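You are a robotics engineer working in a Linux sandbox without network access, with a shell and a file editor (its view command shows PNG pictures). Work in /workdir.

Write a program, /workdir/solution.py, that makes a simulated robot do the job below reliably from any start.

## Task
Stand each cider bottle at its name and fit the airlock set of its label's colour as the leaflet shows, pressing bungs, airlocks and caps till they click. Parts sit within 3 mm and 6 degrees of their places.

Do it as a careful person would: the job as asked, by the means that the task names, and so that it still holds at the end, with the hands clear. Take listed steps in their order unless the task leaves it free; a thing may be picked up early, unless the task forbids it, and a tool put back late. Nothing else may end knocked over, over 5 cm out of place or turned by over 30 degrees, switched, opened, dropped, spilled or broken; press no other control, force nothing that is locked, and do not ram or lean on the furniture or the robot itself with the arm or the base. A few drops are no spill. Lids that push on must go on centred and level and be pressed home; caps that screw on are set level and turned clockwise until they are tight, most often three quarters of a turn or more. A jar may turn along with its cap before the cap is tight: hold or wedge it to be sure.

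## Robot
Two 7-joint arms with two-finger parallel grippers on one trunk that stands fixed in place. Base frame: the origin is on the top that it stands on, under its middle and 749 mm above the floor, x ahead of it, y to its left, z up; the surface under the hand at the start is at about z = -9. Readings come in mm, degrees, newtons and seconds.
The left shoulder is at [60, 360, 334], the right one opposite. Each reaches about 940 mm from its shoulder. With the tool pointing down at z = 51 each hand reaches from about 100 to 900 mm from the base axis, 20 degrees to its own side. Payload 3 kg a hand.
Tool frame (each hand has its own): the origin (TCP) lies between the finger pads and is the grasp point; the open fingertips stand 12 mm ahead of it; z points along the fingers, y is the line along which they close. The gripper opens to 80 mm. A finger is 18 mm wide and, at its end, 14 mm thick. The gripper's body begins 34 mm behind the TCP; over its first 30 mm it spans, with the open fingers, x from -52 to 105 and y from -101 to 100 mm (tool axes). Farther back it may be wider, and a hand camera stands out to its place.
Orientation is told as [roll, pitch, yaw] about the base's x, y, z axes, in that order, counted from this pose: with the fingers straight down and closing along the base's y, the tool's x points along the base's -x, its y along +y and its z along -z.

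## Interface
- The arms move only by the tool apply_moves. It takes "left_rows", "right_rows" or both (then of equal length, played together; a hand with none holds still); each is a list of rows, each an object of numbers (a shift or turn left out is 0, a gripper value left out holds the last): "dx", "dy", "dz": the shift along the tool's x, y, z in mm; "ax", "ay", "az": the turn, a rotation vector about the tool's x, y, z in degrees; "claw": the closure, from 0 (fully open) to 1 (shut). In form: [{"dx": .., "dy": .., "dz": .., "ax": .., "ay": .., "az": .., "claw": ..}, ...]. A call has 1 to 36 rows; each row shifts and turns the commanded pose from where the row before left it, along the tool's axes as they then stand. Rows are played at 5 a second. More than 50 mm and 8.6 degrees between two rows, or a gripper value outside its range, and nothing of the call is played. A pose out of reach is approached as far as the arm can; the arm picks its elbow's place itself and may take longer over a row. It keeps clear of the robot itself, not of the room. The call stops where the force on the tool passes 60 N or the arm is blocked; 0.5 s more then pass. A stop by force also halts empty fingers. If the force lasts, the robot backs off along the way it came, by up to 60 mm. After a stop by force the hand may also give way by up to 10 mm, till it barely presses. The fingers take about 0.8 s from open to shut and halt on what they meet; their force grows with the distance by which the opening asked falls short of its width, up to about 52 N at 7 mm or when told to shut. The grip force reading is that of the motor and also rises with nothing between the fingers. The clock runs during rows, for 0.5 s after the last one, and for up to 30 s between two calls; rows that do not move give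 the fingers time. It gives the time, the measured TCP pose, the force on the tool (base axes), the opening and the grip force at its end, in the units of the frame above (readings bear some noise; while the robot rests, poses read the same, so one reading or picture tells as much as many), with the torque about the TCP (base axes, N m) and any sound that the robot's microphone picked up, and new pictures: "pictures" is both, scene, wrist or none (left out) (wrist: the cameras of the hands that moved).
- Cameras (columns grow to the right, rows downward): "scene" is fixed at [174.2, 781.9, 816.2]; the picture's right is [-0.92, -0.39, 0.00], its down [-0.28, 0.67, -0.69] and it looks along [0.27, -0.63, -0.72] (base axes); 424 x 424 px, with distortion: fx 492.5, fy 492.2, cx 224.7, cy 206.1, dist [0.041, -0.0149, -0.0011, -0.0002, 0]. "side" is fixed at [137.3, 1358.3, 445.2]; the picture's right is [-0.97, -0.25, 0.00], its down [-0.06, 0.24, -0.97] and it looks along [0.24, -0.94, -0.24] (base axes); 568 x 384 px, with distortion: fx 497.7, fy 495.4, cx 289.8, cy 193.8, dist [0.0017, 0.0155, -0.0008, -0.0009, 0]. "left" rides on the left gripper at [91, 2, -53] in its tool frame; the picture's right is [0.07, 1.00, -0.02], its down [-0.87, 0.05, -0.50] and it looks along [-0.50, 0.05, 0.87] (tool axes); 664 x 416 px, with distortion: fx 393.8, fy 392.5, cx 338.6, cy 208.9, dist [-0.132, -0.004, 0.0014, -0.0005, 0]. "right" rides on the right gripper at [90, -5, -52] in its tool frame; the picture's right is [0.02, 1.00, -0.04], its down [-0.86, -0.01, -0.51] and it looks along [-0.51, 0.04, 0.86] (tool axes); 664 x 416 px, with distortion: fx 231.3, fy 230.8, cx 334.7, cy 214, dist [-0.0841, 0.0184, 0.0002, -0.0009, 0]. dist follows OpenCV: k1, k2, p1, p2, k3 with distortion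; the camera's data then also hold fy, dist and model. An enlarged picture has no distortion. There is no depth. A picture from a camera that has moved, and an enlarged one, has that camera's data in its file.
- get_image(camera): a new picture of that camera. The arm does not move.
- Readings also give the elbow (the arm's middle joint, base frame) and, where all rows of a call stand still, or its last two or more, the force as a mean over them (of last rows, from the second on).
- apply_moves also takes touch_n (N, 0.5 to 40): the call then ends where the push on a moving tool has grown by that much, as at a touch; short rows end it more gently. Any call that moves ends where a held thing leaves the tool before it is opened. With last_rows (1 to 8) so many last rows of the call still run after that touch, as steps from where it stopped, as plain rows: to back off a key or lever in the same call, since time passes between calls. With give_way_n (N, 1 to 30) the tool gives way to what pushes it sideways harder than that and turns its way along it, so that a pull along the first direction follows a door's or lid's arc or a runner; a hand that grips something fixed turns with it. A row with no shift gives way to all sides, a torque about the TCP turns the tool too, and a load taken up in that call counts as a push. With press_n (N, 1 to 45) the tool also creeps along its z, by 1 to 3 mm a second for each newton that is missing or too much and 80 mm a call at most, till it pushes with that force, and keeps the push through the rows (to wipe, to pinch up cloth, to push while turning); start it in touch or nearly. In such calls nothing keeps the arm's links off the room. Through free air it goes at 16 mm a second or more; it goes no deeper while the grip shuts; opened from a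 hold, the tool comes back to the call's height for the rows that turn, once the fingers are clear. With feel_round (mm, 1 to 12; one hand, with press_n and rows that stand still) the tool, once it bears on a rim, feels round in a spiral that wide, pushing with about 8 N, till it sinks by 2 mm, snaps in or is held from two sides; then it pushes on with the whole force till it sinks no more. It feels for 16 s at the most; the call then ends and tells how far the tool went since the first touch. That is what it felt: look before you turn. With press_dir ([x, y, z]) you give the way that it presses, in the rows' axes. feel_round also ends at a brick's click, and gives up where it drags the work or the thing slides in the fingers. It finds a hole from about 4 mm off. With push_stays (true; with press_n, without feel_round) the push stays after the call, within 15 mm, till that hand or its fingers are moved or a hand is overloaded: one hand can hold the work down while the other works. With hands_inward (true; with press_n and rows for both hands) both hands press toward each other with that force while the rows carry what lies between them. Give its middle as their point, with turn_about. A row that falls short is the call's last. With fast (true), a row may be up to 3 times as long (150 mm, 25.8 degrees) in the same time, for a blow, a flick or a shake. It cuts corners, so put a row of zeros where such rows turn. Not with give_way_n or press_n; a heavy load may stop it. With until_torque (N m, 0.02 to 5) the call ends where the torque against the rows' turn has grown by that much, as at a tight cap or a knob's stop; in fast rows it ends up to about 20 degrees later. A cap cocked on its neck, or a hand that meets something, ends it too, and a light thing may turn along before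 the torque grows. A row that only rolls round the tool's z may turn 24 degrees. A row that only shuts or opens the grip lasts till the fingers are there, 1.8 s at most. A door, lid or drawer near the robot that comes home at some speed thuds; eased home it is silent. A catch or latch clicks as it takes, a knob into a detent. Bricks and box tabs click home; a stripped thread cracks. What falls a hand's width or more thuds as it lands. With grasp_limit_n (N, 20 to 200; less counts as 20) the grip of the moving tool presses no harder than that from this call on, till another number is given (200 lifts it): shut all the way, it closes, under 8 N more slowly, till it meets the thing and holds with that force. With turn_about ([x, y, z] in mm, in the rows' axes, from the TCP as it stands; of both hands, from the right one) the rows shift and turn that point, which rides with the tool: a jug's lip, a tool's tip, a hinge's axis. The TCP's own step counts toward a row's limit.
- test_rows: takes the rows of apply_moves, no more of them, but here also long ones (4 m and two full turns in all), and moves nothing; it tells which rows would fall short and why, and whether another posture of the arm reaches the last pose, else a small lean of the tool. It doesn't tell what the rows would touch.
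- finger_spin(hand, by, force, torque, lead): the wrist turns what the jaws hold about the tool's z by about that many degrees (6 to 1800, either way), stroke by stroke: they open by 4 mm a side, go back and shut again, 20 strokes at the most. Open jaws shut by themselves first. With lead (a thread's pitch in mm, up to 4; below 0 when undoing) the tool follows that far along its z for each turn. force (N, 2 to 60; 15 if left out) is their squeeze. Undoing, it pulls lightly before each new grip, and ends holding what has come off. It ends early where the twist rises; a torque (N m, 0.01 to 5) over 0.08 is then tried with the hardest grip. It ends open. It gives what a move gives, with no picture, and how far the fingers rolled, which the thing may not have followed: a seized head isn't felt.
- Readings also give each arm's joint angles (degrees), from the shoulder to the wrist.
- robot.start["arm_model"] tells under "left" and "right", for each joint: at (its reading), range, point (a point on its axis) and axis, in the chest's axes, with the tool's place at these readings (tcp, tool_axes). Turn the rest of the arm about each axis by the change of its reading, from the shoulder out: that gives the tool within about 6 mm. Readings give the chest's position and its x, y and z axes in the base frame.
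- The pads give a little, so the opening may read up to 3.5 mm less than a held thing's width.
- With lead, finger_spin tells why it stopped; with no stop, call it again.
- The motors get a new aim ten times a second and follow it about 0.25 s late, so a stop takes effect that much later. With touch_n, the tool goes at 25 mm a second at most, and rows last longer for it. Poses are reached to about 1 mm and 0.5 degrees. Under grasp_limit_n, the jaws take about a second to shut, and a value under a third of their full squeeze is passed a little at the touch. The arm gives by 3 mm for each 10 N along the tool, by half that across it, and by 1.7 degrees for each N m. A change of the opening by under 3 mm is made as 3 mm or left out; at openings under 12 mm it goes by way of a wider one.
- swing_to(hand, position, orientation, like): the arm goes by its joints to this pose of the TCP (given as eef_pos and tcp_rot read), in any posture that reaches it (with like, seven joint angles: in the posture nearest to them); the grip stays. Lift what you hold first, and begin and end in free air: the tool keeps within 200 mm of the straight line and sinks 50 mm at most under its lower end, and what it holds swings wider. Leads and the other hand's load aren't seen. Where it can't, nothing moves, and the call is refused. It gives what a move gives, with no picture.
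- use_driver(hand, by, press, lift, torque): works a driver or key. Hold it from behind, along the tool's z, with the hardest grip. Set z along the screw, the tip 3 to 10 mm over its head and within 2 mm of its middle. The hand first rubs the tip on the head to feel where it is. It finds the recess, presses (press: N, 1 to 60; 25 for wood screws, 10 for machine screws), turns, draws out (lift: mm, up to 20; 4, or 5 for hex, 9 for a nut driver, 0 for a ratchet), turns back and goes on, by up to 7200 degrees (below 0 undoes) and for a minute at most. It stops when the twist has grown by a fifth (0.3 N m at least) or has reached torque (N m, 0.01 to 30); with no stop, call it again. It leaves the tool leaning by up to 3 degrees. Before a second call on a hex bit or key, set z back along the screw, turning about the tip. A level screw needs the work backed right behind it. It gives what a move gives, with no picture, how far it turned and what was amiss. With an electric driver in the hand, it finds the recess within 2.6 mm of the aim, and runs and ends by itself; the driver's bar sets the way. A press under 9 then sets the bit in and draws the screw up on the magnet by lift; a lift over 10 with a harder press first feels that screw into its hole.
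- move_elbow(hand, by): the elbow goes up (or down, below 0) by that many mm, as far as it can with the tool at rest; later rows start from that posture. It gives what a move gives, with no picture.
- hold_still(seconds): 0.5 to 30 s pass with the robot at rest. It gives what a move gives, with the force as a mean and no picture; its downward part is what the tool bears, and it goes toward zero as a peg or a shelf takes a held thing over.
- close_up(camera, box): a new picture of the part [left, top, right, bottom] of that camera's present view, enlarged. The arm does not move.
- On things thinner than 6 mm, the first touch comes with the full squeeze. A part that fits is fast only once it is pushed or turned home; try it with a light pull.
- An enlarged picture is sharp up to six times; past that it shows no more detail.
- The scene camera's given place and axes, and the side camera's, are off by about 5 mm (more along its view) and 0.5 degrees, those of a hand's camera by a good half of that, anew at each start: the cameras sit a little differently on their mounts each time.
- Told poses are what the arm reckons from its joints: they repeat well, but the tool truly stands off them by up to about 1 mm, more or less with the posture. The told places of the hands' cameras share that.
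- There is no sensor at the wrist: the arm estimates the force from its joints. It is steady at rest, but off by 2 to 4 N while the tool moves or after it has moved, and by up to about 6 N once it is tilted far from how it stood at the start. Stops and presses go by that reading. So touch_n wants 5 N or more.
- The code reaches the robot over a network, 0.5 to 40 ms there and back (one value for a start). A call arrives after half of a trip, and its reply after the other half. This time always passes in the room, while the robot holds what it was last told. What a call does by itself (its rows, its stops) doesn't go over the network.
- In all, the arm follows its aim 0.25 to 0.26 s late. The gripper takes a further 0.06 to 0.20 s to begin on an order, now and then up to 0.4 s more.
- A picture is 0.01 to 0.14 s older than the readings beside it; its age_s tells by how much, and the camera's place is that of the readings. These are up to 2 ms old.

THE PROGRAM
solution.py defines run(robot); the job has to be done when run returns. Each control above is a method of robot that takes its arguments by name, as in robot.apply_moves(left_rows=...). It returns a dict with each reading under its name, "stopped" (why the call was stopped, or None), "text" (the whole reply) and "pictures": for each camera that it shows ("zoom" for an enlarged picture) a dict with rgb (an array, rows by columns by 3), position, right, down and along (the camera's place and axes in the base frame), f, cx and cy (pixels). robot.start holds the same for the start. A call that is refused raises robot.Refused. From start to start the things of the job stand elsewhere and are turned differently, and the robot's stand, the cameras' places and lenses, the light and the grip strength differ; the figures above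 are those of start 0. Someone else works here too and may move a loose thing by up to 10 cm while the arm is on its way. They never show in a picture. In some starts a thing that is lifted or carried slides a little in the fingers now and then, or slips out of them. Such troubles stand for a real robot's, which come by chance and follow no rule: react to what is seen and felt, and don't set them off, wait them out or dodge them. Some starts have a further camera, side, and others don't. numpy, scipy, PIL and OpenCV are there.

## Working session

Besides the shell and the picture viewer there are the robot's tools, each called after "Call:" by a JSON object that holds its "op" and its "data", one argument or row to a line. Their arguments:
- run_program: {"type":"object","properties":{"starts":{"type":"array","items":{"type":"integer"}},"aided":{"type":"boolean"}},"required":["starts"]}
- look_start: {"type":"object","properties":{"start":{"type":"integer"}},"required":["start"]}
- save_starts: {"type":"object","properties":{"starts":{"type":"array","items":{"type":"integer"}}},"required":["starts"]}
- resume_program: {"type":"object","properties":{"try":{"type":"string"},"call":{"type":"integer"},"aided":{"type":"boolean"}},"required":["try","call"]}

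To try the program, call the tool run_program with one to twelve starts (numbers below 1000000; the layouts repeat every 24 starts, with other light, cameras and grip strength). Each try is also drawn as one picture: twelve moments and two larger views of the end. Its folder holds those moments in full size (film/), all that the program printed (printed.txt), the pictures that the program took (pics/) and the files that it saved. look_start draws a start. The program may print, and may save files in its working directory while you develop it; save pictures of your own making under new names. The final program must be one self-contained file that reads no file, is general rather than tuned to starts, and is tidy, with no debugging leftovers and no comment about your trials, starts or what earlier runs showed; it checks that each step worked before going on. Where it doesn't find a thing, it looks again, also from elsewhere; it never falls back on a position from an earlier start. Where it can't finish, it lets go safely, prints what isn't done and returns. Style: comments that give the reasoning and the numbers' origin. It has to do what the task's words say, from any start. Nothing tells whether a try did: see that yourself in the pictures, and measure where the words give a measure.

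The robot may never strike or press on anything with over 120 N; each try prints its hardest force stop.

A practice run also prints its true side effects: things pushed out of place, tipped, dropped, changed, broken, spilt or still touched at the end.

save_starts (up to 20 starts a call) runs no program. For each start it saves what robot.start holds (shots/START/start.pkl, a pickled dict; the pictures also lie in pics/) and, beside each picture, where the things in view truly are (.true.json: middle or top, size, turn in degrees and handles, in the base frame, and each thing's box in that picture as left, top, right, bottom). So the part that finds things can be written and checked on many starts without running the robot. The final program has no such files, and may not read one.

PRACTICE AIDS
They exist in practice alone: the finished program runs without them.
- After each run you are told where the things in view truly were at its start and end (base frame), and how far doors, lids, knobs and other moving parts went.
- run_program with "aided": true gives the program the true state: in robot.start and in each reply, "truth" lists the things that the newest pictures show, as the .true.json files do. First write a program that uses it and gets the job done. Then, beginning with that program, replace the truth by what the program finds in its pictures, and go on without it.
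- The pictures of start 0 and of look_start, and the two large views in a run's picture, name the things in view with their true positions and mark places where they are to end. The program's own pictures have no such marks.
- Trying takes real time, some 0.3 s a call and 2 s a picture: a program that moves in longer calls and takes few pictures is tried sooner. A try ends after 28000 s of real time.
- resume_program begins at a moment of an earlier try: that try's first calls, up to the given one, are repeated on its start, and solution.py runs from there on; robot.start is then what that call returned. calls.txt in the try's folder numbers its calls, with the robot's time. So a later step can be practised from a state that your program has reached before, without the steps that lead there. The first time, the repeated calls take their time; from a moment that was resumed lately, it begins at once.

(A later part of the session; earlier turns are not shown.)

Call:
{"op": "run_program", "data": {
  "starts": [2034,2035,2018,1021,2021,2033,2025,2058,2082,2041,2043,2046],
  "aided": true
}}

```text
start 2034: the program ran to its end; ended at 1123 s after 917 calls; force stops 0; side effects: none; picture: runs/035_start2034/film.png
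truly, at the start (base frame, mm): bottle caddy middle [265.0, -223.0, 14.0], turned -46.0 degrees; apple cider bottle middle [256.0, 66.0, 73.0], turned 54.0 degrees; airlock bell middle [433.0, -221.0, 15.0], turned 165.0 degrees; pear cider bottle middle [209.0, 168.0, 73.0], turned -71.0 degrees; airlock bell middle [310.0, -416.0, 15.0], turned 12.0 degrees; cherry cider bottle middle [404.0, 162.0, 73.0], turned 73.0 degrees; airlock bell middle [415.0, -158.0, 15.0], turned 118.0 degrees; green bung middle [265.0, -395.0, 11.0], turned -73.0 degrees; green airlock middle [729.0, -361.0, 15.0], turned -161.0 degrees; green airlock cap middle [214.0, -598.0, 4.0], turned -4.0 degrees; yellow bung middle [260.0, -497.0, 11.0], turned -88.0 degrees; yellow airlock middle [511.0, -339.0, 15.0], turned 42.0 degrees; yellow airlock cap middle [356.0, -545.0, 4.0], turned -20.0 degrees; red bung middle [395.0, -4.0, 11.0], turned -94.0 degrees; red airlock middle [598.0, -459.0, 15.0], turned 109.0 degrees; red airlock cap middle [375.0, -387.0, 4.0], turned 45.0 degrees
truly, at the end (base frame, mm): bottle caddy middle [265.0, -224.0, 14.0], turned -46.0 degrees; apple cider bottle middle [196.0, -152.0, 81.0], turned 114.0 degrees; airlock bell middle [198.0, -153.0, 198.0], turned 143.0 degrees; pear cider bottle middle [264.0, -225.0, 81.0], turned -31.0 degrees; airlock bell middle [264.0, -223.0, 198.0], turned 71.0 degrees; cherry cider bottle middle [333.0, -296.0, 81.0], turned 34.0 degrees; airlock bell middle [332.0, -296.0, 198.0], turned 93.0 degrees; green bung middle [196.0, -152.0, 155.0], turned 36.0 degrees; green airlock middle [196.0, -152.0, 188.0], turned 94.0 degrees; green airlock cap middle [196.0, -152.0, 228.0], turned 106.0 degrees; yellow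 bung middle [264.0, -225.0, 155.0], turned -28.0 degrees; yellow airlock middle [264.0, -225.0, 188.0], turned 38.0 degrees; yellow airlock cap middle [264.0, -225.0, 228.0], turned 41.0 degrees; red bung middle [333.0, -296.0, 155.0], turned -143.0 degrees; red airlock middle [333.0, -296.0, 188.0], turned -139.0 degrees; red airlock cap middle [333.0, -296.0, 228.0], turned 115.0 degrees

start 2035: the program ran to its end; ended at 1007 s after 840 calls; force stops 0; side effects: none; picture: runs/035_start2035/film.png
truly, at the start (base frame, mm): bottle caddy middle [222.0, 122.0, 9.0], turned 77.0 degrees; apple cider bottle middle [246.0, 387.0, 68.0], turned -155.0 degrees; airlock bell middle [123.0, -174.0, 10.0], turned 176.0 degrees; pear cider bottle middle [401.0, 307.0, 68.0], turned 170.0 degrees; airlock bell middle [436.0, 363.0, 10.0], turned 67.0 degrees; cherry cider bottle middle [302.0, 504.0, 68.0], turned -136.0 degrees; airlock bell middle [486.0, 419.0, 10.0], turned 144.0 degrees; green bung middle [318.0, 125.0, 7.0], turned -86.0 degrees; green airlock middle [344.0, -221.0, 10.0], turned -170.0 degrees; green airlock cap middle [117.0, -242.0, 0.0], turned 64.0 degrees; yellow bung middle [109.0, -38.0, 7.0], turned 74.0 degrees; yellow airlock middle [479.0, -17.0, 43.0], turned 135.0 degrees; yellow airlock cap middle [210.0, -186.0, 0.0], turned 137.0 degrees; red bung middle [257.0, -83.0, 7.0], turned -25.0 degrees; red airlock middle [371.0, -53.0, 10.0], turned 77.0 degrees; red airlock cap middle [388.0, -284.0, 0.0], turned 129.0 degrees
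truly, at the end (base frame, mm): bottle caddy middle [223.0, 123.0, 9.0], turned 77.0 degrees; apple cider bottle middle [199.0, 28.0, 75.0], turned -95.0 degrees; airlock bell middle [248.0, 218.0, 191.0], turned 127.0 degrees; pear cider bottle middle [223.0, 124.0, 75.0], turned 171.0 degrees; airlock bell middle [199.0, 27.0, 191.0], turned 8.0 degrees; cherry cider bottle middle [246.0, 218.0, 75.0], turned 164.0 degrees; airlock bell middle [221.0, 123.0, 191.0], turned 95.0 degrees; green bung middle [199.0, 28.0, 148.0], turned -35.0 degrees; green airlock middle [199.0, 28.0, 181.0], turned -41.0 degrees; green airlock cap middle [199.0, 28.0, 220.0], turned -67.0 degrees; yellow bung middle [223.0, 124.0, 148.0], turned 106.0 degrees; yellow airlock middle [223.0, 124.0, 181.0], turned 106.0 degrees; yellow airlock cap middle [223.0, 124.0, 220.0], turned 97.0 degrees; red bung middle [246.0, 218.0, 148.0], turned -4.0 degrees; red airlock middle [246.0, 218.0, 181.0], turned 91.0 degrees; red airlock cap middle [246.0, 218.0, 220.0], turned 89.0 degrees

start 2018: the program ran to its end; ended at 1126 s after 928 calls; force stops 0; side effects: none; picture: runs/035_start2018/film.png
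truly, at the start (base frame, mm): bottle caddy middle [196.0, 151.0, 14.0], turned -174.0 degrees; apple cider bottle middle [227.0, 301.0, 72.0], turned 97.0 degrees; airlock bell middle [550.0, 267.0, 15.0], turned -164.0 degrees; pear cider bottle middle [350.0, 423.0, 72.0], turned -104.0 degrees; airlock bell middle [389.0, 35.0, 15.0], turned -81.0 degrees; cherry cider bottle middle [400.0, 211.0, 72.0], turned -99.0 degrees; airlock bell middle [567.0, -93.0, 15.0], turned -81.0 degrees; green bung middle [364.0, -121.0, 11.0], turned -56.0 degrees; green airlock middle [325.0, -430.0, 15.0], turned 24.0 degrees; green airlock cap middle [300.0, -200.0, 5.0], turned 103.0 degrees; yellow bung middle [242.0, -127.0, 11.0], turned 115.0 degrees; yellow airlock middle [443.0, -67.0, 15.0], turned -22.0 degrees; yellow airlock cap middle [236.0, -309.0, 5.0], turned -95.0 degrees; red bung middle [221.0, -197.0, 11.0], turned -107.0 degrees; red airlock middle [370.0, -235.0, 15.0], turned 36.0 degrees; red airlock cap middle [91.0, -228.0, 5.0], turned -160.0 degrees
truly, at the end (base frame, mm): bottle caddy middle [196.0, 152.0, 14.0], turned -174.0 degrees; apple cider bottle middle [293.0, 163.0, 80.0], turned 97.0 degrees; airlock bell middle [197.0, 152.0, 194.0], turned -45.0 degrees; pear cider bottle middle [195.0, 152.0, 80.0], turned -47.0 degrees; airlock bell middle [294.0, 163.0, 194.0], turned -1.0 degrees; cherry cider bottle middle [99.0, 143.0, 80.0], turned -59.0 degrees; airlock bell middle [99.0, 144.0, 194.0], turned -11.0 degrees; green bung middle [293.0, 163.0, 152.0], turned 34.0 degrees; green airlock middle [293.0, 163.0, 184.0], turned 11.0 degrees; green airlock cap middle [293.0, 163.0, 222.0], turned 85.0 degrees; yellow bung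 middle [195.0, 152.0, 152.0], turned 52.0 degrees; yellow airlock middle [195.0, 152.0, 184.0], turned -46.0 degrees; yellow airlock cap middle [195.0, 152.0, 222.0], turned -175.0 degrees; red bung middle [99.0, 143.0, 152.0], turned -16.0 degrees; red airlock middle [99.0, 143.0, 184.0], turned -85.0 degrees; red airlock cap middle [99.0, 143.0, 222.0], turned 54.0 degrees

start 1021: the program ran to its end; ended at 1167 s after 964 calls; force stops 0; side effects: none; picture: runs/035_start1021/film.png
truly, at the start (base frame, mm): bottle caddy middle [206.0, 92.0, 14.0], turned -86.0 degrees; apple cider bottle middle [195.0, 409.0, 72.0], turned 77.0 degrees; airlock bell middle [349.0, 221.0, 15.0], turned -112.0 degrees; pear cider bottle middle [390.0, 336.0, 72.0], turned -109.0 degrees; airlock bell middle [352.0, -50.0, 15.0], turned -151.0 degrees; cherry cider bottle middle [282.0, 529.0, 72.0], turned -48.0 degrees; airlock bell middle [499.0, 155.0, 15.0], turned 179.0 degrees; green bung middle [375.0, 171.0, 11.0], turned 74.0 degrees; green airlock middle [472.0, -317.0, 14.0], turned -84.0 degrees; green airlock cap middle [189.0, -233.0, 4.0], turned 104.0 degrees; yellow bung middle [108.0, -71.0, 11.0], turned -172.0 degrees; yellow airlock middle [536.0, -15.0, 14.0], turned 110.0 degrees; yellow airlock cap middle [336.0, -253.0, 4.0], turned -15.0 degrees; red bung middle [195.0, -141.0, 11.0], turned 63.0 degrees; red airlock middle [442.0, -86.0, 47.0], turned 40.0 degrees; red airlock cap middle [367.0, -162.0, 4.0], turned -54.0 degrees
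truly, at the end (base frame, mm): bottle caddy middle [207.0, 92.0, 14.0], turned -86.0 degrees; apple cider bottle middle [200.0, 191.0, 79.0], turned 95.0 degrees; airlock bell middle [208.0, 94.0, 194.0], turned 143.0 degrees; pear cider bottle middle [208.0, 93.0, 79.0], turned 90.0 degrees; airlock bell middle [201.0, 192.0, 194.0], turned 129.0 degrees; cherry cider bottle middle [214.0, -5.0, 79.0], turned -138.0 degrees; airlock bell middle [215.0, -5.0, 194.0], turned 119.0 degrees; green bung middle [200.0, 191.0, 152.0], turned 85.0 degrees; green airlock middle [200.0, 191.0, 184.0], turned -20.0 degrees; green airlock cap middle [200.0, 191.0, 222.0], turned 16.0 degrees; yellow bung middle [208.0, 93.0, 152.0], turned -142.0 degrees; yellow airlock middle [208.0, 93.0, 184.0], turned -18.0 degrees; yellow airlock cap middle [208.0, 93.0, 222.0], turned -64.0 degrees; red bung middle [214.0, -5.0, 152.0], turned 73.0 degrees; red airlock middle [214.0, -5.0, 184.0], turned -73.0 degrees; red airlock cap middle [214.0, -5.0, 222.0], turned 107.0 degrees

start 2021: the program ran to its end; ended at 1349 s after 1071 calls; force stops 0; side effects: none; picture: runs/035_start2021/film.png
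truly, at the start (base frame, mm): bottle caddy middle [254.0, 175.0, 8.0], turned -7.0 degrees; apple cider bottle middle [354.0, 470.0, 66.0], turned -44.0 degrees; airlock bell middle [381.0, -121.0, 9.0], turned -6.0 degrees; pear cider bottle middle [236.0, 421.0, 66.0], turned -27.0 degrees; airlock bell middle [469.0, 40.0, 9.0], turned -84.0 degrees; cherry cider bottle middle [438.0, 365.0, 66.0], turned 164.0 degrees; airlock bell middle [408.0, -166.0, 9.0], turned -78.0 degrees; green bung middle [170.0, -238.0, 5.0], turned 2.0 degrees; green airlock middle [481.0, -379.0, 9.0], turned -155.0 degrees; green airlock cap middle [249.0, -221.0, -2.0], turned 44.0 degrees; yellow bung middle [268.0, 0.0, 5.0], turned -176.0 degrees; yellow airlock middle [543.0, -90.0, 41.0], turned -163.0 degrees; yellow airlock cap middle [357.0, -433.0, -2.0], turned -126.0 degrees; red bung middle [415.0, 275.0, 5.0], turned -50.0 degrees; red airlock middle [375.0, -261.0, 9.0], turned -93.0 degrees; red airlock cap middle [67.0, -220.0, -2.0], turned 124.0 degrees
truly, at the end (base frame, mm): bottle caddy middle [254.0, 175.0, 8.0], turned -7.0 degrees; apple cider bottle middle [158.0, 186.0, 73.0], turned -4.0 degrees; airlock bell middle [158.0, 187.0, 188.0], turned -46.0 degrees; pear cider bottle middle [255.0, 174.0, 73.0], turned 33.0 degrees; airlock bell middle [255.0, 175.0, 188.0], turned -109.0 degrees; cherry cider bottle middle [352.0, 164.0, 73.0], turned -26.0 degrees; airlock bell middle [350.0, 163.0, 188.0], turned 39.0 degrees; green bung middle [158.0, 186.0, 146.0], turned -96.0 degrees; green airlock middle [158.0, 186.0, 178.0], turned 165.0 degrees; green airlock cap middle [158.0, 186.0, 216.0], turned -5.0 degrees; yellow bung middle [255.0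, 174.0, 146.0], turned -115.0 degrees; yellow airlock middle [255.0, 174.0, 178.0], turned -54.0 degrees; yellow airlock cap middle [255.0, 174.0, 216.0], turned -106.0 degrees; red bung middle [352.0, 164.0, 146.0], turned -112.0 degrees; red airlock middle [352.0, 164.0, 178.0], turned 0.0 degrees; red airlock cap middle [352.0, 164.0, 216.0], turned 58.0 degrees

start 2033: the program ran to its end; ended at 1272 s after 1049 calls; force stops 0; side effects: none; picture: runs/035_start2033/film.png
truly, at the start (base frame, mm): bottle caddy middle [266.0, 173.0, 8.0], turned -127.0 degrees; apple cider bottle middle [316.0, 399.0, 63.0], turned -144.0 degrees; airlock bell middle [233.0, -48.0, 9.0], turned 96.0 degrees; pear cider bottle middle [448.0, 302.0, 63.0], turned -69.0 degrees; airlock bell middle [204.0, 377.0, 9.0], turned 54.0 degrees; cherry cider bottle middle [360.0, 520.0, 63.0], turned 18.0 degrees; airlock bell middle [184.0, 4.0, 9.0], turned -84.0 degrees; green bung middle [249.0, -94.0, 5.0], turned -121.0 degrees; green airlock middle [365.0, -148.0, 39.0], turned -53.0 degrees; green airlock cap middle [105.0, -200.0, -2.0], turned -154.0 degrees; yellow bung middle [471.0, -150.0, 5.0], turned 35.0 degrees; yellow airlock middle [436.0, -23.0, 8.0], turned -39.0 degrees; yellow airlock cap middle [223.0, -177.0, -2.0], turned -91.0 degrees; red bung middle [520.0, 531.0, 5.0], turned -5.0 degrees; red airlock middle [344.0, -206.0, 39.0], turned 28.0 degrees; red airlock cap middle [211.0, -238.0, -2.0], turned 59.0 degrees
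truly, at the end (base frame, mm): bottle caddy middle [266.0, 173.0, 8.0], turned -127.0 degrees; apple cider bottle middle [322.0, 248.0, 70.0], turned -114.0 degrees; airlock bell middle [264.0, 172.0, 180.0], turned 48.0 degrees; pear cider bottle middle [266.0, 173.0, 70.0], turned -19.0 degrees; airlock bell middle [210.0, 99.0, 180.0], turned 54.0 degrees; cherry cider bottle middle [210.0, 99.0, 70.0], turned -62.0 degrees; airlock bell middle [324.0, 247.0, 180.0], turned -102.0 degrees; green bung middle [322.0, 248.0, 140.0], turned 167.0 degrees; green airlock middle [322.0, 248.0, 171.0], turned -64.0 degrees; green airlock cap middle [322.0, 248.0, 207.0], turned 156.0 degrees; yellow bung middle [266.0, 173.0, 140.0], turned 48.0 degrees; yellow airlock middle [266.0, 173.0, 171.0], turned -56.0 degrees; yellow airlock cap middle [266.0, 173.0, 207.0], turned 120.0 degrees; red bung middle [210.0, 99.0, 140.0], turned -71.0 degrees; red airlock middle [210.0, 99.0, 171.0], turned 8.0 degrees; red airlock cap middle [210.0, 99.0, 207.0], turned -42.0 degrees

start 2025: the program ran to its end; ended at 1028 s after 851 calls; force stops 0; side effects: none; picture: runs/035_start2025/film.png
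truly, at the start (base frame, mm): bottle caddy middle [319.0, 71.0, 9.0], turned -94.0 degrees; apple cider bottle middle [264.0, 334.0, 65.0], turned 162.0 degrees; airlock bell middle [343.0, 318.0, 10.0], turned 118.0 degrees; pear cider bottle middle [469.0, 237.0, 65.0], turned -153.0 degrees; airlock bell middle [400.0, -38.0, 10.0], turned 59.0 degrees; cherry cider bottle middle [360.0, 468.0, 65.0], turned -48.0 degrees; airlock bell middle [456.0, -254.0, 10.0], turned 156.0 degrees; green bung middle [156.0, -31.0, 6.0], turned -99.0 degrees; green airlock middle [434.0, -377.0, 10.0], turned 143.0 degrees; green airlock cap middle [287.0, -229.0, -1.0], turned -149.0 degrees; yellow bung middle [246.0, -153.0, 6.0], turned -95.0 degrees; yellow airlock middle [538.0, -172.0, 10.0], turned 29.0 degrees; yellow airlock cap middle [208.0, -235.0, -1.0], turned -124.0 degrees; red bung middle [450.0, 165.0, 6.0], turned 31.0 degrees; red airlock middle [363.0, -212.0, 42.0], turned -71.0 degrees; red airlock cap middle [34.0, -209.0, -1.0], turned -86.0 degrees
truly, at the end (base frame, mm): bottle caddy middle [319.0, 71.0, 9.0], turned -94.0 degrees; apple cider bottle middle [326.0, 166.0, 73.0], turned 171.0 degrees; airlock bell middle [317.0, 72.0, 185.0], turned -180.0 degrees; pear cider bottle middle [318.0, 71.0, 73.0], turned -103.0 degrees; airlock bell middle [311.0, -24.0, 185.0], turned 49.0 degrees; cherry cider bottle middle [312.0, -23.0, 73.0], turned -148.0 degrees; airlock bell middle [324.0, 167.0, 185.0], turned -64.0 degrees; green bung middle [326.0, 166.0, 144.0], turned 149.0 degrees; green airlock middle [326.0, 166.0, 176.0], turned 7.0 degrees; green airlock cap middle [326.0, 166.0, 213.0], turned -20.0 degrees; yellow bung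 middle [318.0, 71.0, 144.0], turned 17.0 degrees; yellow airlock middle [318.0, 71.0, 176.0], turned -20.0 degrees; yellow airlock cap middle [318.0, 71.0, 213.0], turned 167.0 degrees; red bung middle [312.0, -23.0, 144.0], turned -3.0 degrees; red airlock middle [312.0, -23.0, 176.0], turned -61.0 degrees; red airlock cap middle [312.0, -23.0, 213.0], turned -166.0 degrees

start 2058: the program ran to its end; ended at 1024 s after 841 calls; force stops 0; side effects: none; picture: runs/035_start2058/film.png
truly, at the start (base frame, mm): bottle caddy middle [265.0, -223.0, 14.0], turned -46.0 degrees; apple cider bottle middle [256.0, 66.0, 73.0], turned 54.0 degrees; airlock bell middle [433.0, -221.0, 15.0], turned 165.0 degrees; pear cider bottle middle [209.0, 168.0, 73.0], turned -71.0 degrees; airlock bell middle [310.0, -416.0, 15.0], turned 12.0 degrees; cherry cider bottle middle [404.0, 162.0, 73.0], turned 73.0 degrees; airlock bell middle [415.0, -158.0, 15.0], turned 118.0 degrees; green bung middle [265.0, -395.0, 11.0], turned -73.0 degrees; green airlock middle [707.0, -344.0, 15.0], turned -141.0 degrees; green airlock cap middle [214.0, -598.0, 4.0], turned -4.0 degrees; yellow bung middle [260.0, -497.0, 11.0], turned -88.0 degrees; yellow airlock middle [511.0, -339.0, 15.0], turned 42.0 degrees; yellow airlock cap middle [356.0, -545.0, 4.0], turned -20.0 degrees; red bung middle [395.0, -4.0, 11.0], turned -94.0 degrees; red airlock middle [599.0, -442.0, 15.0], turned 110.0 degrees; red airlock cap middle [375.0, -387.0, 4.0], turned 45.0 degrees
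truly, at the end (base frame, mm): bottle caddy middle [265.0, -223.0, 14.0], turned -46.0 degrees; apple cider bottle middle [195.0, -151.0, 81.0], turned 134.0 degrees; airlock bell middle [263.0, -224.0, 198.0], turned 137.0 degrees; pear cider bottle middle [264.0, -222.0, 81.0], turned -18.0 degrees; airlock bell middle [195.0, -151.0, 198.0], turned 91.0 degrees; cherry cider bottle middle [335.0, -295.0, 81.0], turned 113.0 degrees; airlock bell middle [332.0, -296.0, 198.0], turned 32.0 degrees; green bung middle [195.0, -151.0, 155.0], turned 46.0 degrees; green airlock middle [195.0, -151.0, 188.0], turned 161.0 degrees; green airlock cap middle [195.0, -151.0, 228.0], turned 104.0 degrees; yellow bung middle [264.0, -222.0, 155.0], turned -29.0 degrees; yellow airlock middle [264.0, -222.0, 188.0], turned 0.0 degrees; yellow airlock cap middle [264.0, -223.0, 229.0], turned 41.0 degrees; red bung middle [335.0, -295.0, 155.0], turned -6.0 degrees; red airlock middle [335.0, -295.0, 188.0], turned 155.0 degrees; red airlock cap middle [335.0, -295.0, 228.0], turned 115.0 degrees

start 2082: the program ran to its end; ended at 1106 s after 896 calls; force stops 0; side effects: none; picture: runs/035_start2082/film.png
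truly, at the start (base frame, mm): bottle caddy middle [265.0, -223.0, 14.0], turned -46.0 degrees; apple cider bottle middle [256.0, 66.0, 73.0], turned 54.0 degrees; airlock bell middle [433.0, -221.0, 15.0], turned 165.0 degrees; pear cider bottle middle [209.0, 168.0, 73.0], turned -71.0 degrees; airlock bell middle [310.0, -416.0, 15.0], turned 12.0 degrees; cherry cider bottle middle [404.0, 162.0, 73.0], turned 73.0 degrees; airlock bell middle [415.0, -158.0, 15.0], turned 118.0 degrees; green bung middle [265.0, -395.0, 11.0], turned -73.0 degrees; green airlock middle [717.0, -378.0, 15.0], turned -170.0 degrees; green airlock cap middle [214.0, -598.0, 4.0], turned -4.0 degrees; yellow bung middle [260.0, -497.0, 11.0], turned -88.0 degrees; yellow airlock middle [511.0, -339.0, 15.0], turned 42.0 degrees; yellow airlock cap middle [356.0, -545.0, 4.0], turned -20.0 degrees; red bung middle [395.0, -4.0, 11.0], turned -94.0 degrees; red airlock middle [596.0, -449.0, 15.0], turned 110.0 degrees; red airlock cap middle [375.0, -387.0, 4.0], turned 45.0 degrees
truly, at the end (base frame, mm): bottle caddy middle [265.0, -223.0, 14.0], turned -46.0 degrees; apple cider bottle middle [196.0, -152.0, 81.0], turned -7.0 degrees; airlock bell middle [195.0, -154.0, 198.0], turned 166.0 degrees; pear cider bottle middle [264.0, -225.0, 81.0], turned -31.0 degrees; airlock bell middle [265.0, -224.0, 198.0], turned 64.0 degrees; cherry cider bottle middle [334.0, -295.0, 81.0], turned -107.0 degrees; airlock bell middle [334.0, -294.0, 198.0], turned 108.0 degrees; green bung middle [196.0, -152.0, 155.0], turned 32.0 degrees; green airlock middle [196.0, -152.0, 188.0], turned 128.0 degrees; green airlock cap middle [196.0, -152.0, 228.0], turned 106.0 degrees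; yellow bung middle [264.0, -225.0, 155.0], turned -28.0 degrees; yellow airlock middle [264.0, -225.0, 188.0], turned 1.0 degrees; yellow airlock cap middle [264.0, -225.0, 228.0], turned 43.0 degrees; red bung middle [334.0, -295.0, 155.0], turned 114.0 degrees; red airlock middle [334.0, -295.0, 188.0], turned -172.0 degrees; red airlock cap middle [334.0, -295.0, 228.0], turned 115.0 degrees

start 2041: the program ran to its end; ended at 1099 s after 911 calls; force stops 0; side effects: none; picture: runs/035_start2041/film.png
truly, at the start (base frame, mm): bottle caddy middle [232.0, 139.0, 15.0], turned -96.0 degrees; apple cider bottle middle [328.0, 431.0, 73.0], turned -54.0 degrees; airlock bell middle [495.0, 67.0, 16.0], turned 104.0 degrees; pear cider bottle middle [526.0, 333.0, 73.0], turned -71.0 degrees; airlock bell middle [178.0, -122.0, 16.0], turned -101.0 degrees; cherry cider bottle middle [254.0, 475.0, 73.0], turned 75.0 degrees; airlock bell middle [219.0, -225.0, 16.0], turned -117.0 degrees; green bung middle [347.0, -98.0, 12.0], turned -111.0 degrees; green airlock middle [473.0, -321.0, 15.0], turned -158.0 degrees; green airlock cap middle [342.0, -220.0, 5.0], turned -68.0 degrees; yellow bung middle [340.0, 93.0, 12.0], turned 158.0 degrees; yellow airlock middle [483.0, -132.0, 15.0], turned 70.0 degrees; yellow airlock cap middle [286.0, -367.0, 5.0], turned -120.0 degrees; red bung middle [454.0, 16.0, 12.0], turned -130.0 degrees; red airlock middle [519.0, -238.0, 15.0], turned -45.0 degrees; red airlock cap middle [138.0, -215.0, 5.0], turned -146.0 degrees
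truly, at the end (base frame, mm): bottle caddy middle [232.0, 140.0, 15.0], turned -96.0 degrees; apple cider bottle middle [244.0, 237.0, 80.0], turned 16.0 degrees; airlock bell middle [221.0, 43.0, 195.0], turned -85.0 degrees; pear cider bottle middle [232.0, 139.0, 80.0], turned 69.0 degrees; airlock bell middle [230.0, 139.0, 195.0], turned -116.0 degrees; cherry cider bottle middle [222.0, 41.0, 80.0], turned -15.0 degrees; airlock bell middle [246.0, 237.0, 195.0], turned -176.0 degrees; green bung middle [244.0, 237.0, 153.0], turned -161.0 degrees; green airlock middle [244.0, 237.0, 186.0], turned -2.0 degrees; green airlock cap middle [244.0, 237.0, 224.0], turned 92.0 degrees; yellow bung middle [232.0, 139.0, 153.0], turned 170.0 degrees; yellow airlock middle [232.0, 139.0, 186.0], turned 3.0 degrees; yellow airlock cap middle [232.0, 139.0, 224.0], turned 122.0 degrees; red bung middle [222.0, 41.0, 153.0], turned 2.0 degrees; red airlock middle [222.0, 41.0, 186.0], turned 40.0 degrees; red airlock cap middle [222.0, 41.0, 224.0], turned 114.0 degrees

start 2043: the program ran to its end; ended at 1029 s after 809 calls; force stops 0; side effects: none; picture: runs/035_start2043/film.png
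truly, at the start (base frame, mm): bottle caddy middle [283.0, 86.0, 12.0], turned -92.0 degrees; apple cider bottle middle [295.0, 514.0, 68.0], turned 154.0 degrees; airlock bell middle [191.0, 38.0, 13.0], turned 86.0 degrees; pear cider bottle middle [511.0, 376.0, 68.0], turned -167.0 degrees; airlock bell middle [406.0, -3.0, 13.0], turned -31.0 degrees; cherry cider bottle middle [311.0, 351.0, 68.0], turned 9.0 degrees; airlock bell middle [91.0, -111.0, 13.0], turned 15.0 degrees; green bung middle [118.0, -44.0, 9.0], turned 107.0 degrees; green airlock middle [500.0, -258.0, 12.0], turned -68.0 degrees; green airlock cap middle [197.0, -229.0, 2.0], turned 121.0 degrees; yellow bung middle [409.0, 132.0, 9.0], turned 131.0 degrees; yellow airlock middle [500.0, -68.0, 12.0], turned -120.0 degrees; yellow airlock cap middle [304.0, -332.0, 2.0], turned -140.0 degrees; red bung middle [252.0, -170.0, 9.0], turned -160.0 degrees; red airlock middle [368.0, -117.0, 12.0], turned 66.0 degrees; red airlock cap middle [286.0, -241.0, 2.0], turned -115.0 degrees
truly, at the end (base frame, mm): bottle caddy middle [283.0, 85.0, 12.0], turned -92.0 degrees; apple cider bottle middle [286.0, 179.0, 75.0], turned 84.0 degrees; airlock bell middle [279.0, -10.0, 186.0], turned -74.0 degrees; pear cider bottle middle [282.0, 84.0, 75.0], turned 153.0 degrees; airlock bell middle [283.0, 84.0, 186.0], turned -61.0 degrees; cherry cider bottle middle [280.0, -10.0, 75.0], turned 63.0 degrees; green airlock middle [286.0, 179.0, 177.0], turned 11.0 degrees; green airlock cap middle [286.0, 179.0, 214.0], turned 42.0 degrees; yellow bung middle [282.0, 84.0, 146.0], turned -36.0 degrees; yellow airlock middle [282.0, 84.0, 177.0], turned 40.0 degrees; yellow airlock cap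 middle [282.0, 84.0, 214.0], turned 50.0 degrees; red bung middle [280.0, -10.0, 146.0], turned -158.0 degrees; red airlock middle [280.0, -10.0, 177.0], turned -30.0 degrees; red airlock cap middle [280.0, -10.0, 214.0], turned 105.0 degrees

start 2046: the program ran to its end; ended at 1272 s after 1038 calls; force stops 0; side effects: al cherry cap is still touched; picture: runs/035_start2046/film.png
truly, at the start (base frame, mm): bottle caddy middle [184.0, 136.0, 15.0], turned 96.0 degrees; apple cider bottle middle [209.0, 395.0, 70.0], turned 66.0 degrees; airlock bell middle [437.0, -75.0, 16.0], turned 71.0 degrees; pear cider bottle middle [456.0, 432.0, 70.0], turned 0.0 degrees; airlock bell middle [408.0, -22.0, 16.0], turned 124.0 degrees; cherry cider bottle middle [488.0, 512.0, 70.0], turned -133.0 degrees; airlock bell middle [341.0, -369.0, 16.0], turned 112.0 degrees; green bung middle [282.0, -101.0, 12.0], turned 145.0 degrees; green airlock middle [363.0, -305.0, 47.0], turned 16.0 degrees; green airlock cap middle [88.0, -138.0, 5.0], turned 106.0 degrees; yellow bung middle [152.0, -191.0, 12.0], turned -81.0 degrees; yellow airlock middle [555.0, -90.0, 15.0], turned 22.0 degrees; yellow airlock cap middle [198.0, -275.0, 5.0], turned 68.0 degrees; red bung middle [330.0, 63.0, 12.0], turned 51.0 degrees; red airlock middle [487.0, -210.0, 15.0], turned 80.0 degrees; red airlock cap middle [355.0, -85.0, 5.0], turned 164.0 degrees
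truly, at the end (base frame, mm): bottle caddy middle [185.0, 136.0, 15.0], turned 96.0 degrees; apple cider bottle middle [194.0, 45.0, 78.0], turned 76.0 degrees; airlock bell middle [193.0, 45.0, 187.0], turned 137.0 degrees; pear cider bottle middle [185.0, 137.0, 78.0], turned -80.0 degrees; airlock bell middle [185.0, 139.0, 187.0], turned 86.0 degrees; cherry cider bottle middle [176.0, 230.0, 78.0], turned 147.0 degrees; airlock bell middle [178.0, 229.0, 187.0], turned -39.0 degrees; green bung middle [194.0, 45.0, 147.0], turned 108.0 degrees; green airlock middle [194.0, 45.0, 178.0], turned 176.0 degrees; green airlock cap middle [194.0, 45.0, 215.0], turned -94.0 degrees; yellow bung middle [185.0, 137.0, 147.0], turned -153.0 degrees; yellow airlock middle [185.0, 137.0, 178.0], turned 0.0 degrees; yellow airlock cap middle [185.0, 137.0, 215.0], turned -3.0 degrees; red bung middle [176.0, 230.0, 147.0], turned 33.0 degrees; red airlock middle [176.0, 230.0, 178.0], turned -39.0 degrees; red airlock cap middle [165.0, 337.0, 18.0], turned -13.0 degrees
```

```bash
cd /workdir && W=900 python3 tools/sm.py runs/035_*; tail -60 runs/035_start2046/printed.txt | cut -c1-220
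```

```text
== start1021 s0.974 cal0.99/16 rack0.95 min0.31 DONE3 ref0 cpu73: #6 examine red airlock 3 0.79 [442.8 -86. 46.8] [0. -0. 1.] | #57 meas g-airlock 0 0.71 err[-1 2 -1] pr[-2 1 -2] t0 | 533 apply l 637.7 [442.7 -85.8 118.1] w 10.1 stopped in row 5 (left hand): held thing left | !red airlock is not in fingers. | #62 examine red airlock 3 0.75 [443. -86.3 46.7] [0. -0. 1.] | !yellow airlock is not where it was. | #74 examine yellow airlock 3 0.81 [555.3 -82.6 14.4] [0.3 -1. -0. ] | #85 load w-bell 0.1 0.38 err[-1 1 0] pr[-1 1 -1] t-0 | #92 load w-bell [1. -0. -0.] 0.6 0.23 | #118 meas g-cap 0 0.99 err[-1 2 -2] pr[0 1 -3] t0
== start2018 s0.972 cal0.99/14 rack1.0 min0.71 DONE3 ref0 cpu81: !there is no clear way for arm. | g-airlock r8.1/75* | r-airlock l9.6/90*
== start2021 s0.973 cal0.99/16 rack0.98 min0.19 DONE3 ref0 cpu134: #6 examine yellow airlock 3 0.84 [543.3 -89.2 41.5] [0. 0. 1.] | 492 swing r 588.3 [502.1 -11.4 163.2] w 13.9 stopped (right hand): held thing left tool | !yellow airlock is not in fingers. | #54 examine yellow airlock 3 0.75 [454.7 17.7 8.7] [-0.8 0.5 -0. ] | y-airlock r9.4/90* | !hand did not get down to yellow airlock. | #61 examine yellow airlock 3 0.72 [389.7 3.9 8.5] [-0.7 0.7 -0. ] | y-airlock r9.6/90* | g-airlock r10.6/75* | !green airlock is not where it was. | #80 examine green airlock 3 0.71 [566.6 -425.9 8.2] [-0.8 -0.6 0. ] | g-airlock r11.5/-75* | 711 swing r 891.3 [449.2 -410.9 54.2] w 13.6 stopped (right hand): held thing left tool | !green airlock is not in fingers. | #84 examine green airlock 3 0.84 [420.8 -431.8 8.6] [-0.9 -0.4 0. ] | g-airlock r11.5/-90*
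== start2025 s0.954 cal0.98/16 rack0.98 min0.38 DONE3 ref0 cpu67: #6 examine red airlock 3 0.68 [363.2 -212.1 41.3] [0. -0. 1.] | 267 apply r 311.7 [264.8 334.5 171.6] w 0.0 stopped in row 4 (right hand): held thing left | !green bottle is not in fingers. | #17 examine green bottle 3 0.75 [264.7 335.1 64.4] [0. -0. 1.] | #54 meas r-bung 0 1.0 err[1 2 -1] pr[0 1 -1] t0 | #96 load w-bell 0.7 0.89 err[2 -2 2] pr[0 -1 0] t-0
== start2033 s0.935 cal0.99/14 rack0.94 min0.34 DONE3 ref0 cpu98: #6 examine green airlock 3 0.69 [366.1 -148.9 39.5] [0. -0. 1.] | #8 examine red airlock 3 0.66 [344.4 -206.8 39.6] [-0. 0. 1.] | #47 meas g-bung 0 1.0 err[-1 2 -2] pr[0 1 -2] t0 | y-airlock l9.9/-75* | !yellow airlock is not where it was. | #76 examine yellow airlock 3 0.67 [492.3 -76.8 7.7] [0.8 -0.6 -0. ] | y-airlock l9.9/-90* | w-bell l10.4/-55* | #118 meas y-cap 0 1.0 err[-2 2 -2] pr[1 1 -2] t0
== start2034 s0.997 cal0.99/14 rack1.0 min0.61 DONE3 ref0 cpu93: y-airlock r8.3/90* | g-airlock r9.3/-75* | !there is no clear way for arm. x3 | g-airlock r13.1/-75* | g-airlock r19.1/-75* | g-airlock r25.1/-75* | !there is no clear way for arm. x2 | g-airlock r31.1/-75* | g-airlock r37.1/-75*
== start2035 s0.984 cal0.99/16 rack0.98 min0.2 DONE3 ref0 cpu68: #6 examine yellow airlock 3 0.77 [478.7 -16.4 43.3] [-0. -0. 1.] | y-bung l10.7/-49* | !red airlock is not where it was. | #71 examine red airlock 3 0.72 [306.8 -51.2 10.5] [-0.3 -0.9 -0. ] | g-cap r19.0/-49*
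== start2041 s0.980 cal0.99/16 rack1.0 min0.63 DONE3 ref0 cpu72: #31 meas y-bung 0 0.99 err[-2 0 -1] pr[-1 0 -1] t0 | y-airlock r8.3/0* | g-airlock r8.5/90* | #114 meas g-cap 0 1.0 err[-2 1 -1] pr[-1 0 -1] t0 | #122 meas r-cap 0 1.0 err[-2 0 -1] pr[0 0 -1] t0
== start2043 s0.948 cal0.99/16 rack0.98 min0.53 DONE3 ref0 cpu65: #20 load r-bottle 3.0 0.66 err[1 2 0] pr[1 5 -1] t4 | #23 FELT [-2.6 0. 21.4] | !red bottle did not find its seat. | #27 FELT [4.5 0.8 3.4] | r-airlock l8.1/90*
== start2046 s0.936 cal0.99/14 rack0.95 min0.38 DONE2 ref1 cpu87: #6 examine green airlock 3 0.67 [363.4 -304.8 46.7] [0. -0. 1.] | #48 meas r-bung 0 1.0 err[-2 1 -1] pr[0 0 -1] t0 | y-airlock r9.4/90* | #75 meas y-airlock 0 0.57 err[2 -2 -1] pr[1 0 -1] t0 | #117 meas r-airlock 0 0.75 err[7 -3 1] pr[0 -1 1] t0 | #119 FELT [1.2 -1.9 1.7] | 908 apply l 1107.2 [184.4 224.2 228.1] w 48.4 thud | #121 meas r-cap 0 0.46 err[10 -112 195] pr[16 -110 196] t99 | !red cap did not click. x2 | #123 meas r-cap 0 0.43 err[12 -106 194] pr[10 -112 195] t99 | #124 meas r-cap 0 0.48 err[5 -111 195] pr[10 -112 195] t99 | #126 meas r-cap 0 0.38 err[13 -112 195] pr[5 -111 195] t99 | #127 meas r-cap 0 0.47 err[2 -115 195] pr[5 -111 195] t99 | !red cap did not click. | #129 meas r-cap 0 0.39 err[3 -116 196] pr[3 -115 196] t99 | #130 meas r-cap 0 0.4 err[2 -116 196] pr[3 -115 196] t99 | !red cap is not at its seat. | #133 examine red cap 2 0.97 [164.5 338.1 17.2] [-0.2 -1. -0.2
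== start2058 s0.997 cal0.99/14 rack1.0 min0.57 DONE3 ref0 cpu59: #34 meas y-bung 0 1.0 err[-2 -2 -2] pr[-1 -1 -2] t0 | #42 meas r-bung 0 1.0 err[-1 -2 -2] pr[-1 -1 -2] t0 | #50 meas g-bung 0 0.99 err[0 -2 -2] pr[0 0 -2] t0 | g-airlock r14.5/0* | #100 meas y-cap 0 1.0 err[-1 -2 -2] pr[0 0 -2] t0
== start2082 s0.998 cal0.99/14 rack1.0 min0.71 DONE3 ref0 cpu61: g-airlock r11.7/0* | #67 load g-airlock 0.0 0.51 err[-1 -1 1] pr[0 -1 4] t-2 | #99 load y-cap 0.7 0.98 err[-2 -1 2] pr[0 0 4] t2 | #103 meas y-cap 0 1.0 err[-2 -2 -2] pr[0 0 -2] t0
```

View /workdir/runs/035_start2046/film.png

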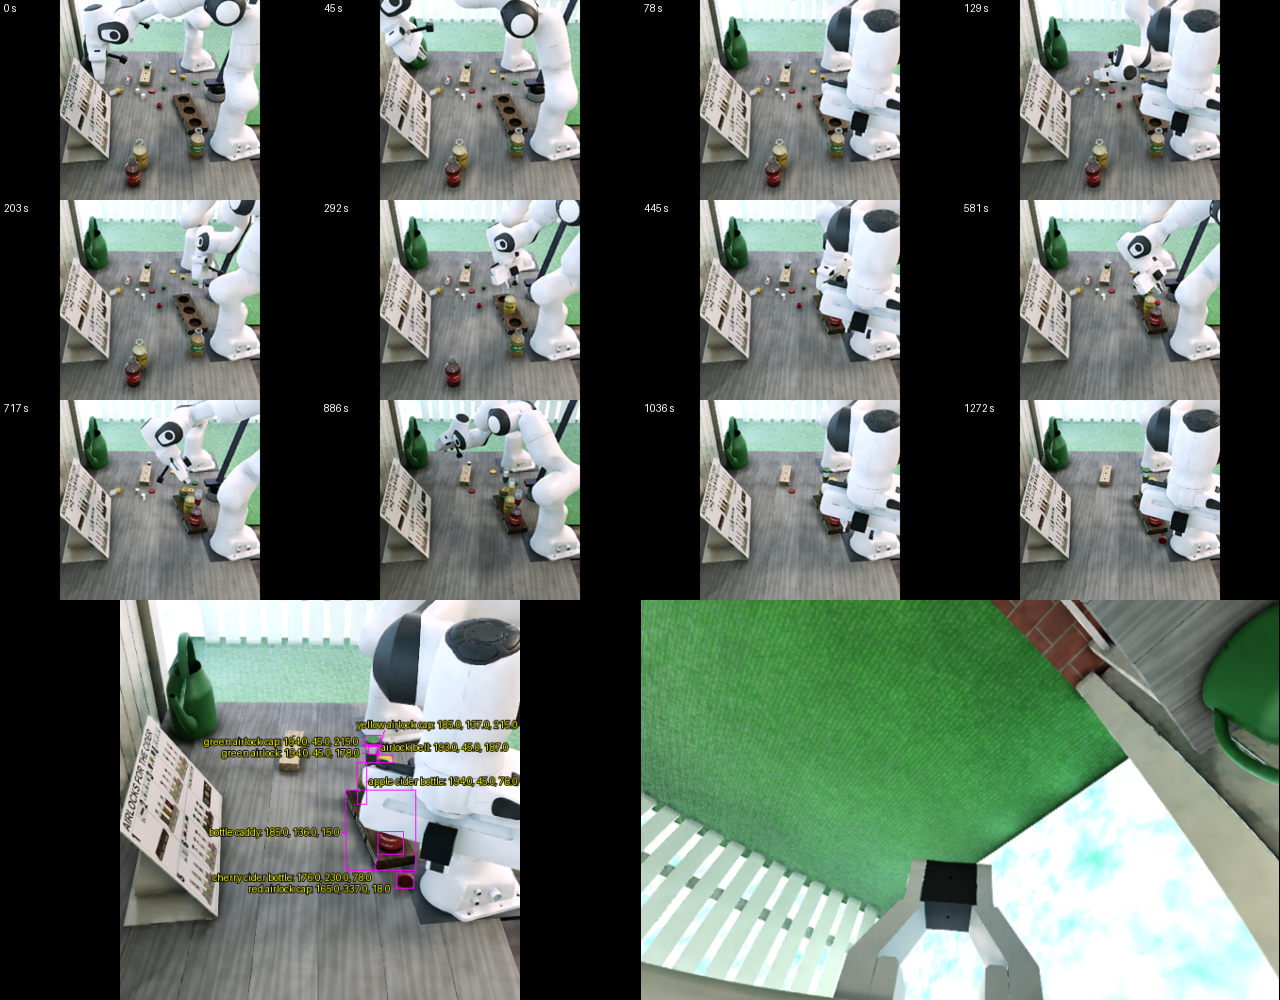

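```bash
cd /workdir && grep -n "" runs/035_start2046/printed.txt | sed -n '/#115/,$p' | cut -c1-200 | head -50; cat tools/show.py; cat src/40_fit.py
```

```text
import sys;sys.path.insert(0,'/workdir/tools')
from dat import *
ims=[];N=None
for a in sys.argv[1:]:
    if 'start' in a: run=a;N=notes(run);continue
    tag,d,tr=N[int(a)];d=big(d);pic=d[0];T=[t for t in d[1:3] if isinstance(t,(Part,Block))][-1:]
    im=pic.rgb[:,:,::-1].copy();im[pic.hidden]=im[pic.hidden]*(1,.8,.8)
    for t in T:
        P=t.outline(pic.position)[0];P=P[pic.depth(P)>20]
        for u in pic.project(P): cv2.circle(im,(int(u[0]*4),int(u[1]*4)),5,(255,0,255),-1,cv2.LINE_AA,2)
    ims.append(label(im,f'{run[4:]} {a} {tag}'))
sheet(ims,3,size=(500,400))

# ---------------------------------------------------------------------------------------------
# Measuring: fitting outlines to the edges in pictures
# ---------------------------------------------------------------------------------------------

# Brightness counts for less than colour, since shadows and the table's grain change only the former.
EDGE_CHANNELS = np.array([(0.25, 0.25, 0.25), (1, -1, 0), (0.5, 0.5, -1)], np.float32)


def find_edges(picture, points, normals, reach):
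    """Look up to reach mm across an outline for the picture's edge.

    Gives the outline's points that are in view, the edges' pixels, the outline's normals in the
    picture (scaled to mm per pixel) and how distinct each edge is, from 0 to 1.
    """
    pixels = picture.project(points)
    ahead = picture.project(points + 0.1 * np.cross(normals, unit(points - picture.position))) - pixels
    across = unit(ahead[:, ::-1] * (1, -1))
    density = np.abs(np.sum((picture.project(points + 0.1 * normals) - pixels) * across, -1)) / 0.1
    span = np.maximum(reach * density, 2.5)[:, None]
    seen = picture.shows(pixels + span * across) & picture.shows(pixels - span * across) & (picture.depth(points) > 20)
    points, pixels, across, density, span = points[seen], pixels[seen], across[seen], density[seen], span[seen]
    if not seen.any():
        return points, pixels, across, density
    steps = np.linspace(-1.15, 1.15, 47)
    lines = pixels[:, None] + (span * steps)[..., None] * across[:, None]
    aside = (across[:, ::-1] * (1, -1) * np.maximum(0.2 * density, 0.7)[:, None])[:, None]
    values = np.mean([sample(picture.rgb, lines + k * aside) for k in (-2, -1, 0, 1, 2)], 0) @ EDGE_CHANNELS.T
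    blur = max(0.7 / (0.05 * np.median(span)), 1.0)  # 0.7 pixels, in steps along the line
    slope = np.linalg.norm(ndimage.gaussian_filter1d(values, blur, axis=1, order=1, mode="nearest"), axis=-1) * blur
    peak = (slope[:, 1:-1] >= slope[:, :-2]) & (slope[:, 1:-1] >= slope[:, 2:])
    best = 1 + np.argmax(peak * np.sqrt(slope[:, 1:-1]) * np.exp(-0.6 * steps[1:-1] ** 2), 1)
    before, at, after = (slope[np.arange(len(best)), best + k] for k in (-1, 0, 1))
    offset = steps[best] + 0.05 * np.clip((after - before) / np.maximum(4 * at - 2 * before - 2 * after, 1e-6), -1, 1)
    distinct = peak.any(1) * at ** 2 / (at ** 2 + 3.0 ** 2)  # grain alone gives slopes of about 1
    return points, pixels + offset[:, None] * span * across, across / density[:, None], distinct


def fit_edges(scene, spread, reaches, start=None):
    """Find the numbers for which outlines lie on the pictures' edges.

    scene(numbers) gives pairs of picture and thing; spread is how far from zero each number is
    expected to be. Gives the numbers and the share of the visible outlines that lies on edges.
    """
    spread = np.asarray(spread, float)
    numbers = np.zeros(len(spread)) if start is None else np.array(start, float)
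    agreement = 0.0
    for reach in reaches:
        pairs = scene(numbers)
        edges = [find_edges(picture, *thing.outline(picture.position), reach) for picture, thing in pairs]

        def misses(values):
            return np.concatenate([np.sum((picture.project(old.take_along(new, points)) - pixels) * normals, -1)
                                   for (_, old), (picture, new), (points, pixels, normals, _)
                                   in zip(pairs, scene(values), edges)])

        miss = misses(numbers)
        if len(miss) < 12:
            return numbers, 0.0
        jacobian = np.column_stack([(misses(numbers + 0.01 * step) - miss) / 0.01 for step in np.diag(spread)])
        distinct = np.concatenate([edge[3] for edge in edges])
        pixel = np.concatenate([np.linalg.norm(edge[2], axis=1) for edge in edges])
        tolerance = np.maximum(reach / 4, 0.5 * pixel)
        change = np.zeros(len(spread))
        for widening in (3, 2, 1.4, 1, 1):  # edges that belong to something else drop out step by step
            left = miss + jacobian @ change
            weight = distinct / (1 + (left / (widening * tolerance)) ** 2) ** 2 / (0.2 ** 2 + pixel ** 2)
            change = -np.linalg.solve(jacobian.T @ (weight[:, None] * jacobian) + np.eye(len(spread)),
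                                      jacobian.T @ (weight * miss) + numbers / spread)
        numbers = numbers + change * spread
        agreement = np.mean((np.abs(miss + jacobian @ change) < np.maximum(0.3, pixel)) & (distinct > 0.2))
    return numbers, agreement


def calibrate(caddy, views):
    """Fit the caddy's place and size and both cameras' errors to views of it; also gives how well they agree.

    The spreads are the stated errors of a hand's camera; each view may also be off by the
    few tenths of a millimetre by which the told pose changes with the posture.
    """
    def scene(numbers):
        block = replace(caddy, top=caddy.top + numbers[:3], yaw=caddy.yaw + numbers[3], scale=caddy.scale + numbers[4])
        cameras, shifts = numbers[5:17].reshape(2, 6), numbers[17:].reshape(-1, 3)
        return [(picture.corrected(cameras[picture.hand]).carried(shift, np.eye(3)), block)
                for picture, shift in zip(views, shifts)]

    spread = [20, 20, 10, 5, 0.05] + 2 * [3, 3, 4, 0.3, 0.3, 0.3] + 3 * len(views) * [0.15]
    numbers, agreement = fit_edges(scene, spread, (16, 12, 9, 7, 5, 3, 2, 1.5))
    return scene(numbers)[0][1], numbers[5:17].reshape(2, 6), agreement


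def fit_block(block, pictures, reaches):
    """The block moved on the table to where the pictures show it, and how well they agree."""
    def scene(numbers):
        return [(picture, replace(block, top=block.top + numbers[:3], yaw=block.yaw + numbers[3]))
                for picture in pictures]

    numbers, agreement = fit_edges(scene, [reaches[0], reaches[0], 0.5, reaches[0] / 2], reaches)
    return scene(numbers)[0][1], agreement


def fit_part(part, pictures, shifts, turns):
    """The part moved to where the pictures show it, and how well they agree.

    shifts and turns (about its middle) are the ways in which it can be off, each as long as is likely.
    """
    def scene(numbers):
        shift, rotation = numbers[:len(shifts)] @ shifts, from_rotvec(numbers[len(shifts):-1] @ turns)
        grown = replace(part, scale=part.scale * (1 + 0.01 * numbers[-1]))
        moved = grown.carried(part.middle + shift - rotation @ grown.middle, rotation)
        return [(picture, moved) for picture in pictures]

    # The size is left free by 1 %, or else blurred edges would be taken for a change of distance.
    numbers, agreement = fit_edges(scene, np.ones(len(shifts) + len(turns) + 1), (5, 3.5, 2.5, 1.5, 1))
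    return scene(np.append(numbers[:-1], 0))[0][1], agreement


def points_in_view(thing, picture):
    return len(find_edges(picture, *thing.outline(picture.position), 1)[0])


def best_fit(starts, picture, shifts, turns):
    """The best of the fits from several poses. The first is the expected one, which the others must clearly beat.

    A short piece of outline easily fits some edge, so what counts is how many points agree, less the 30 % of chance.
    """
    fits = [fit_part(start, [picture], shifts, turns) for start in starts]
    return max(fits, key=lambda fit: (fit[1] - 0.3 + 0.08 * (fit is fits[0])) * points_in_view(fit[0], picture))
```

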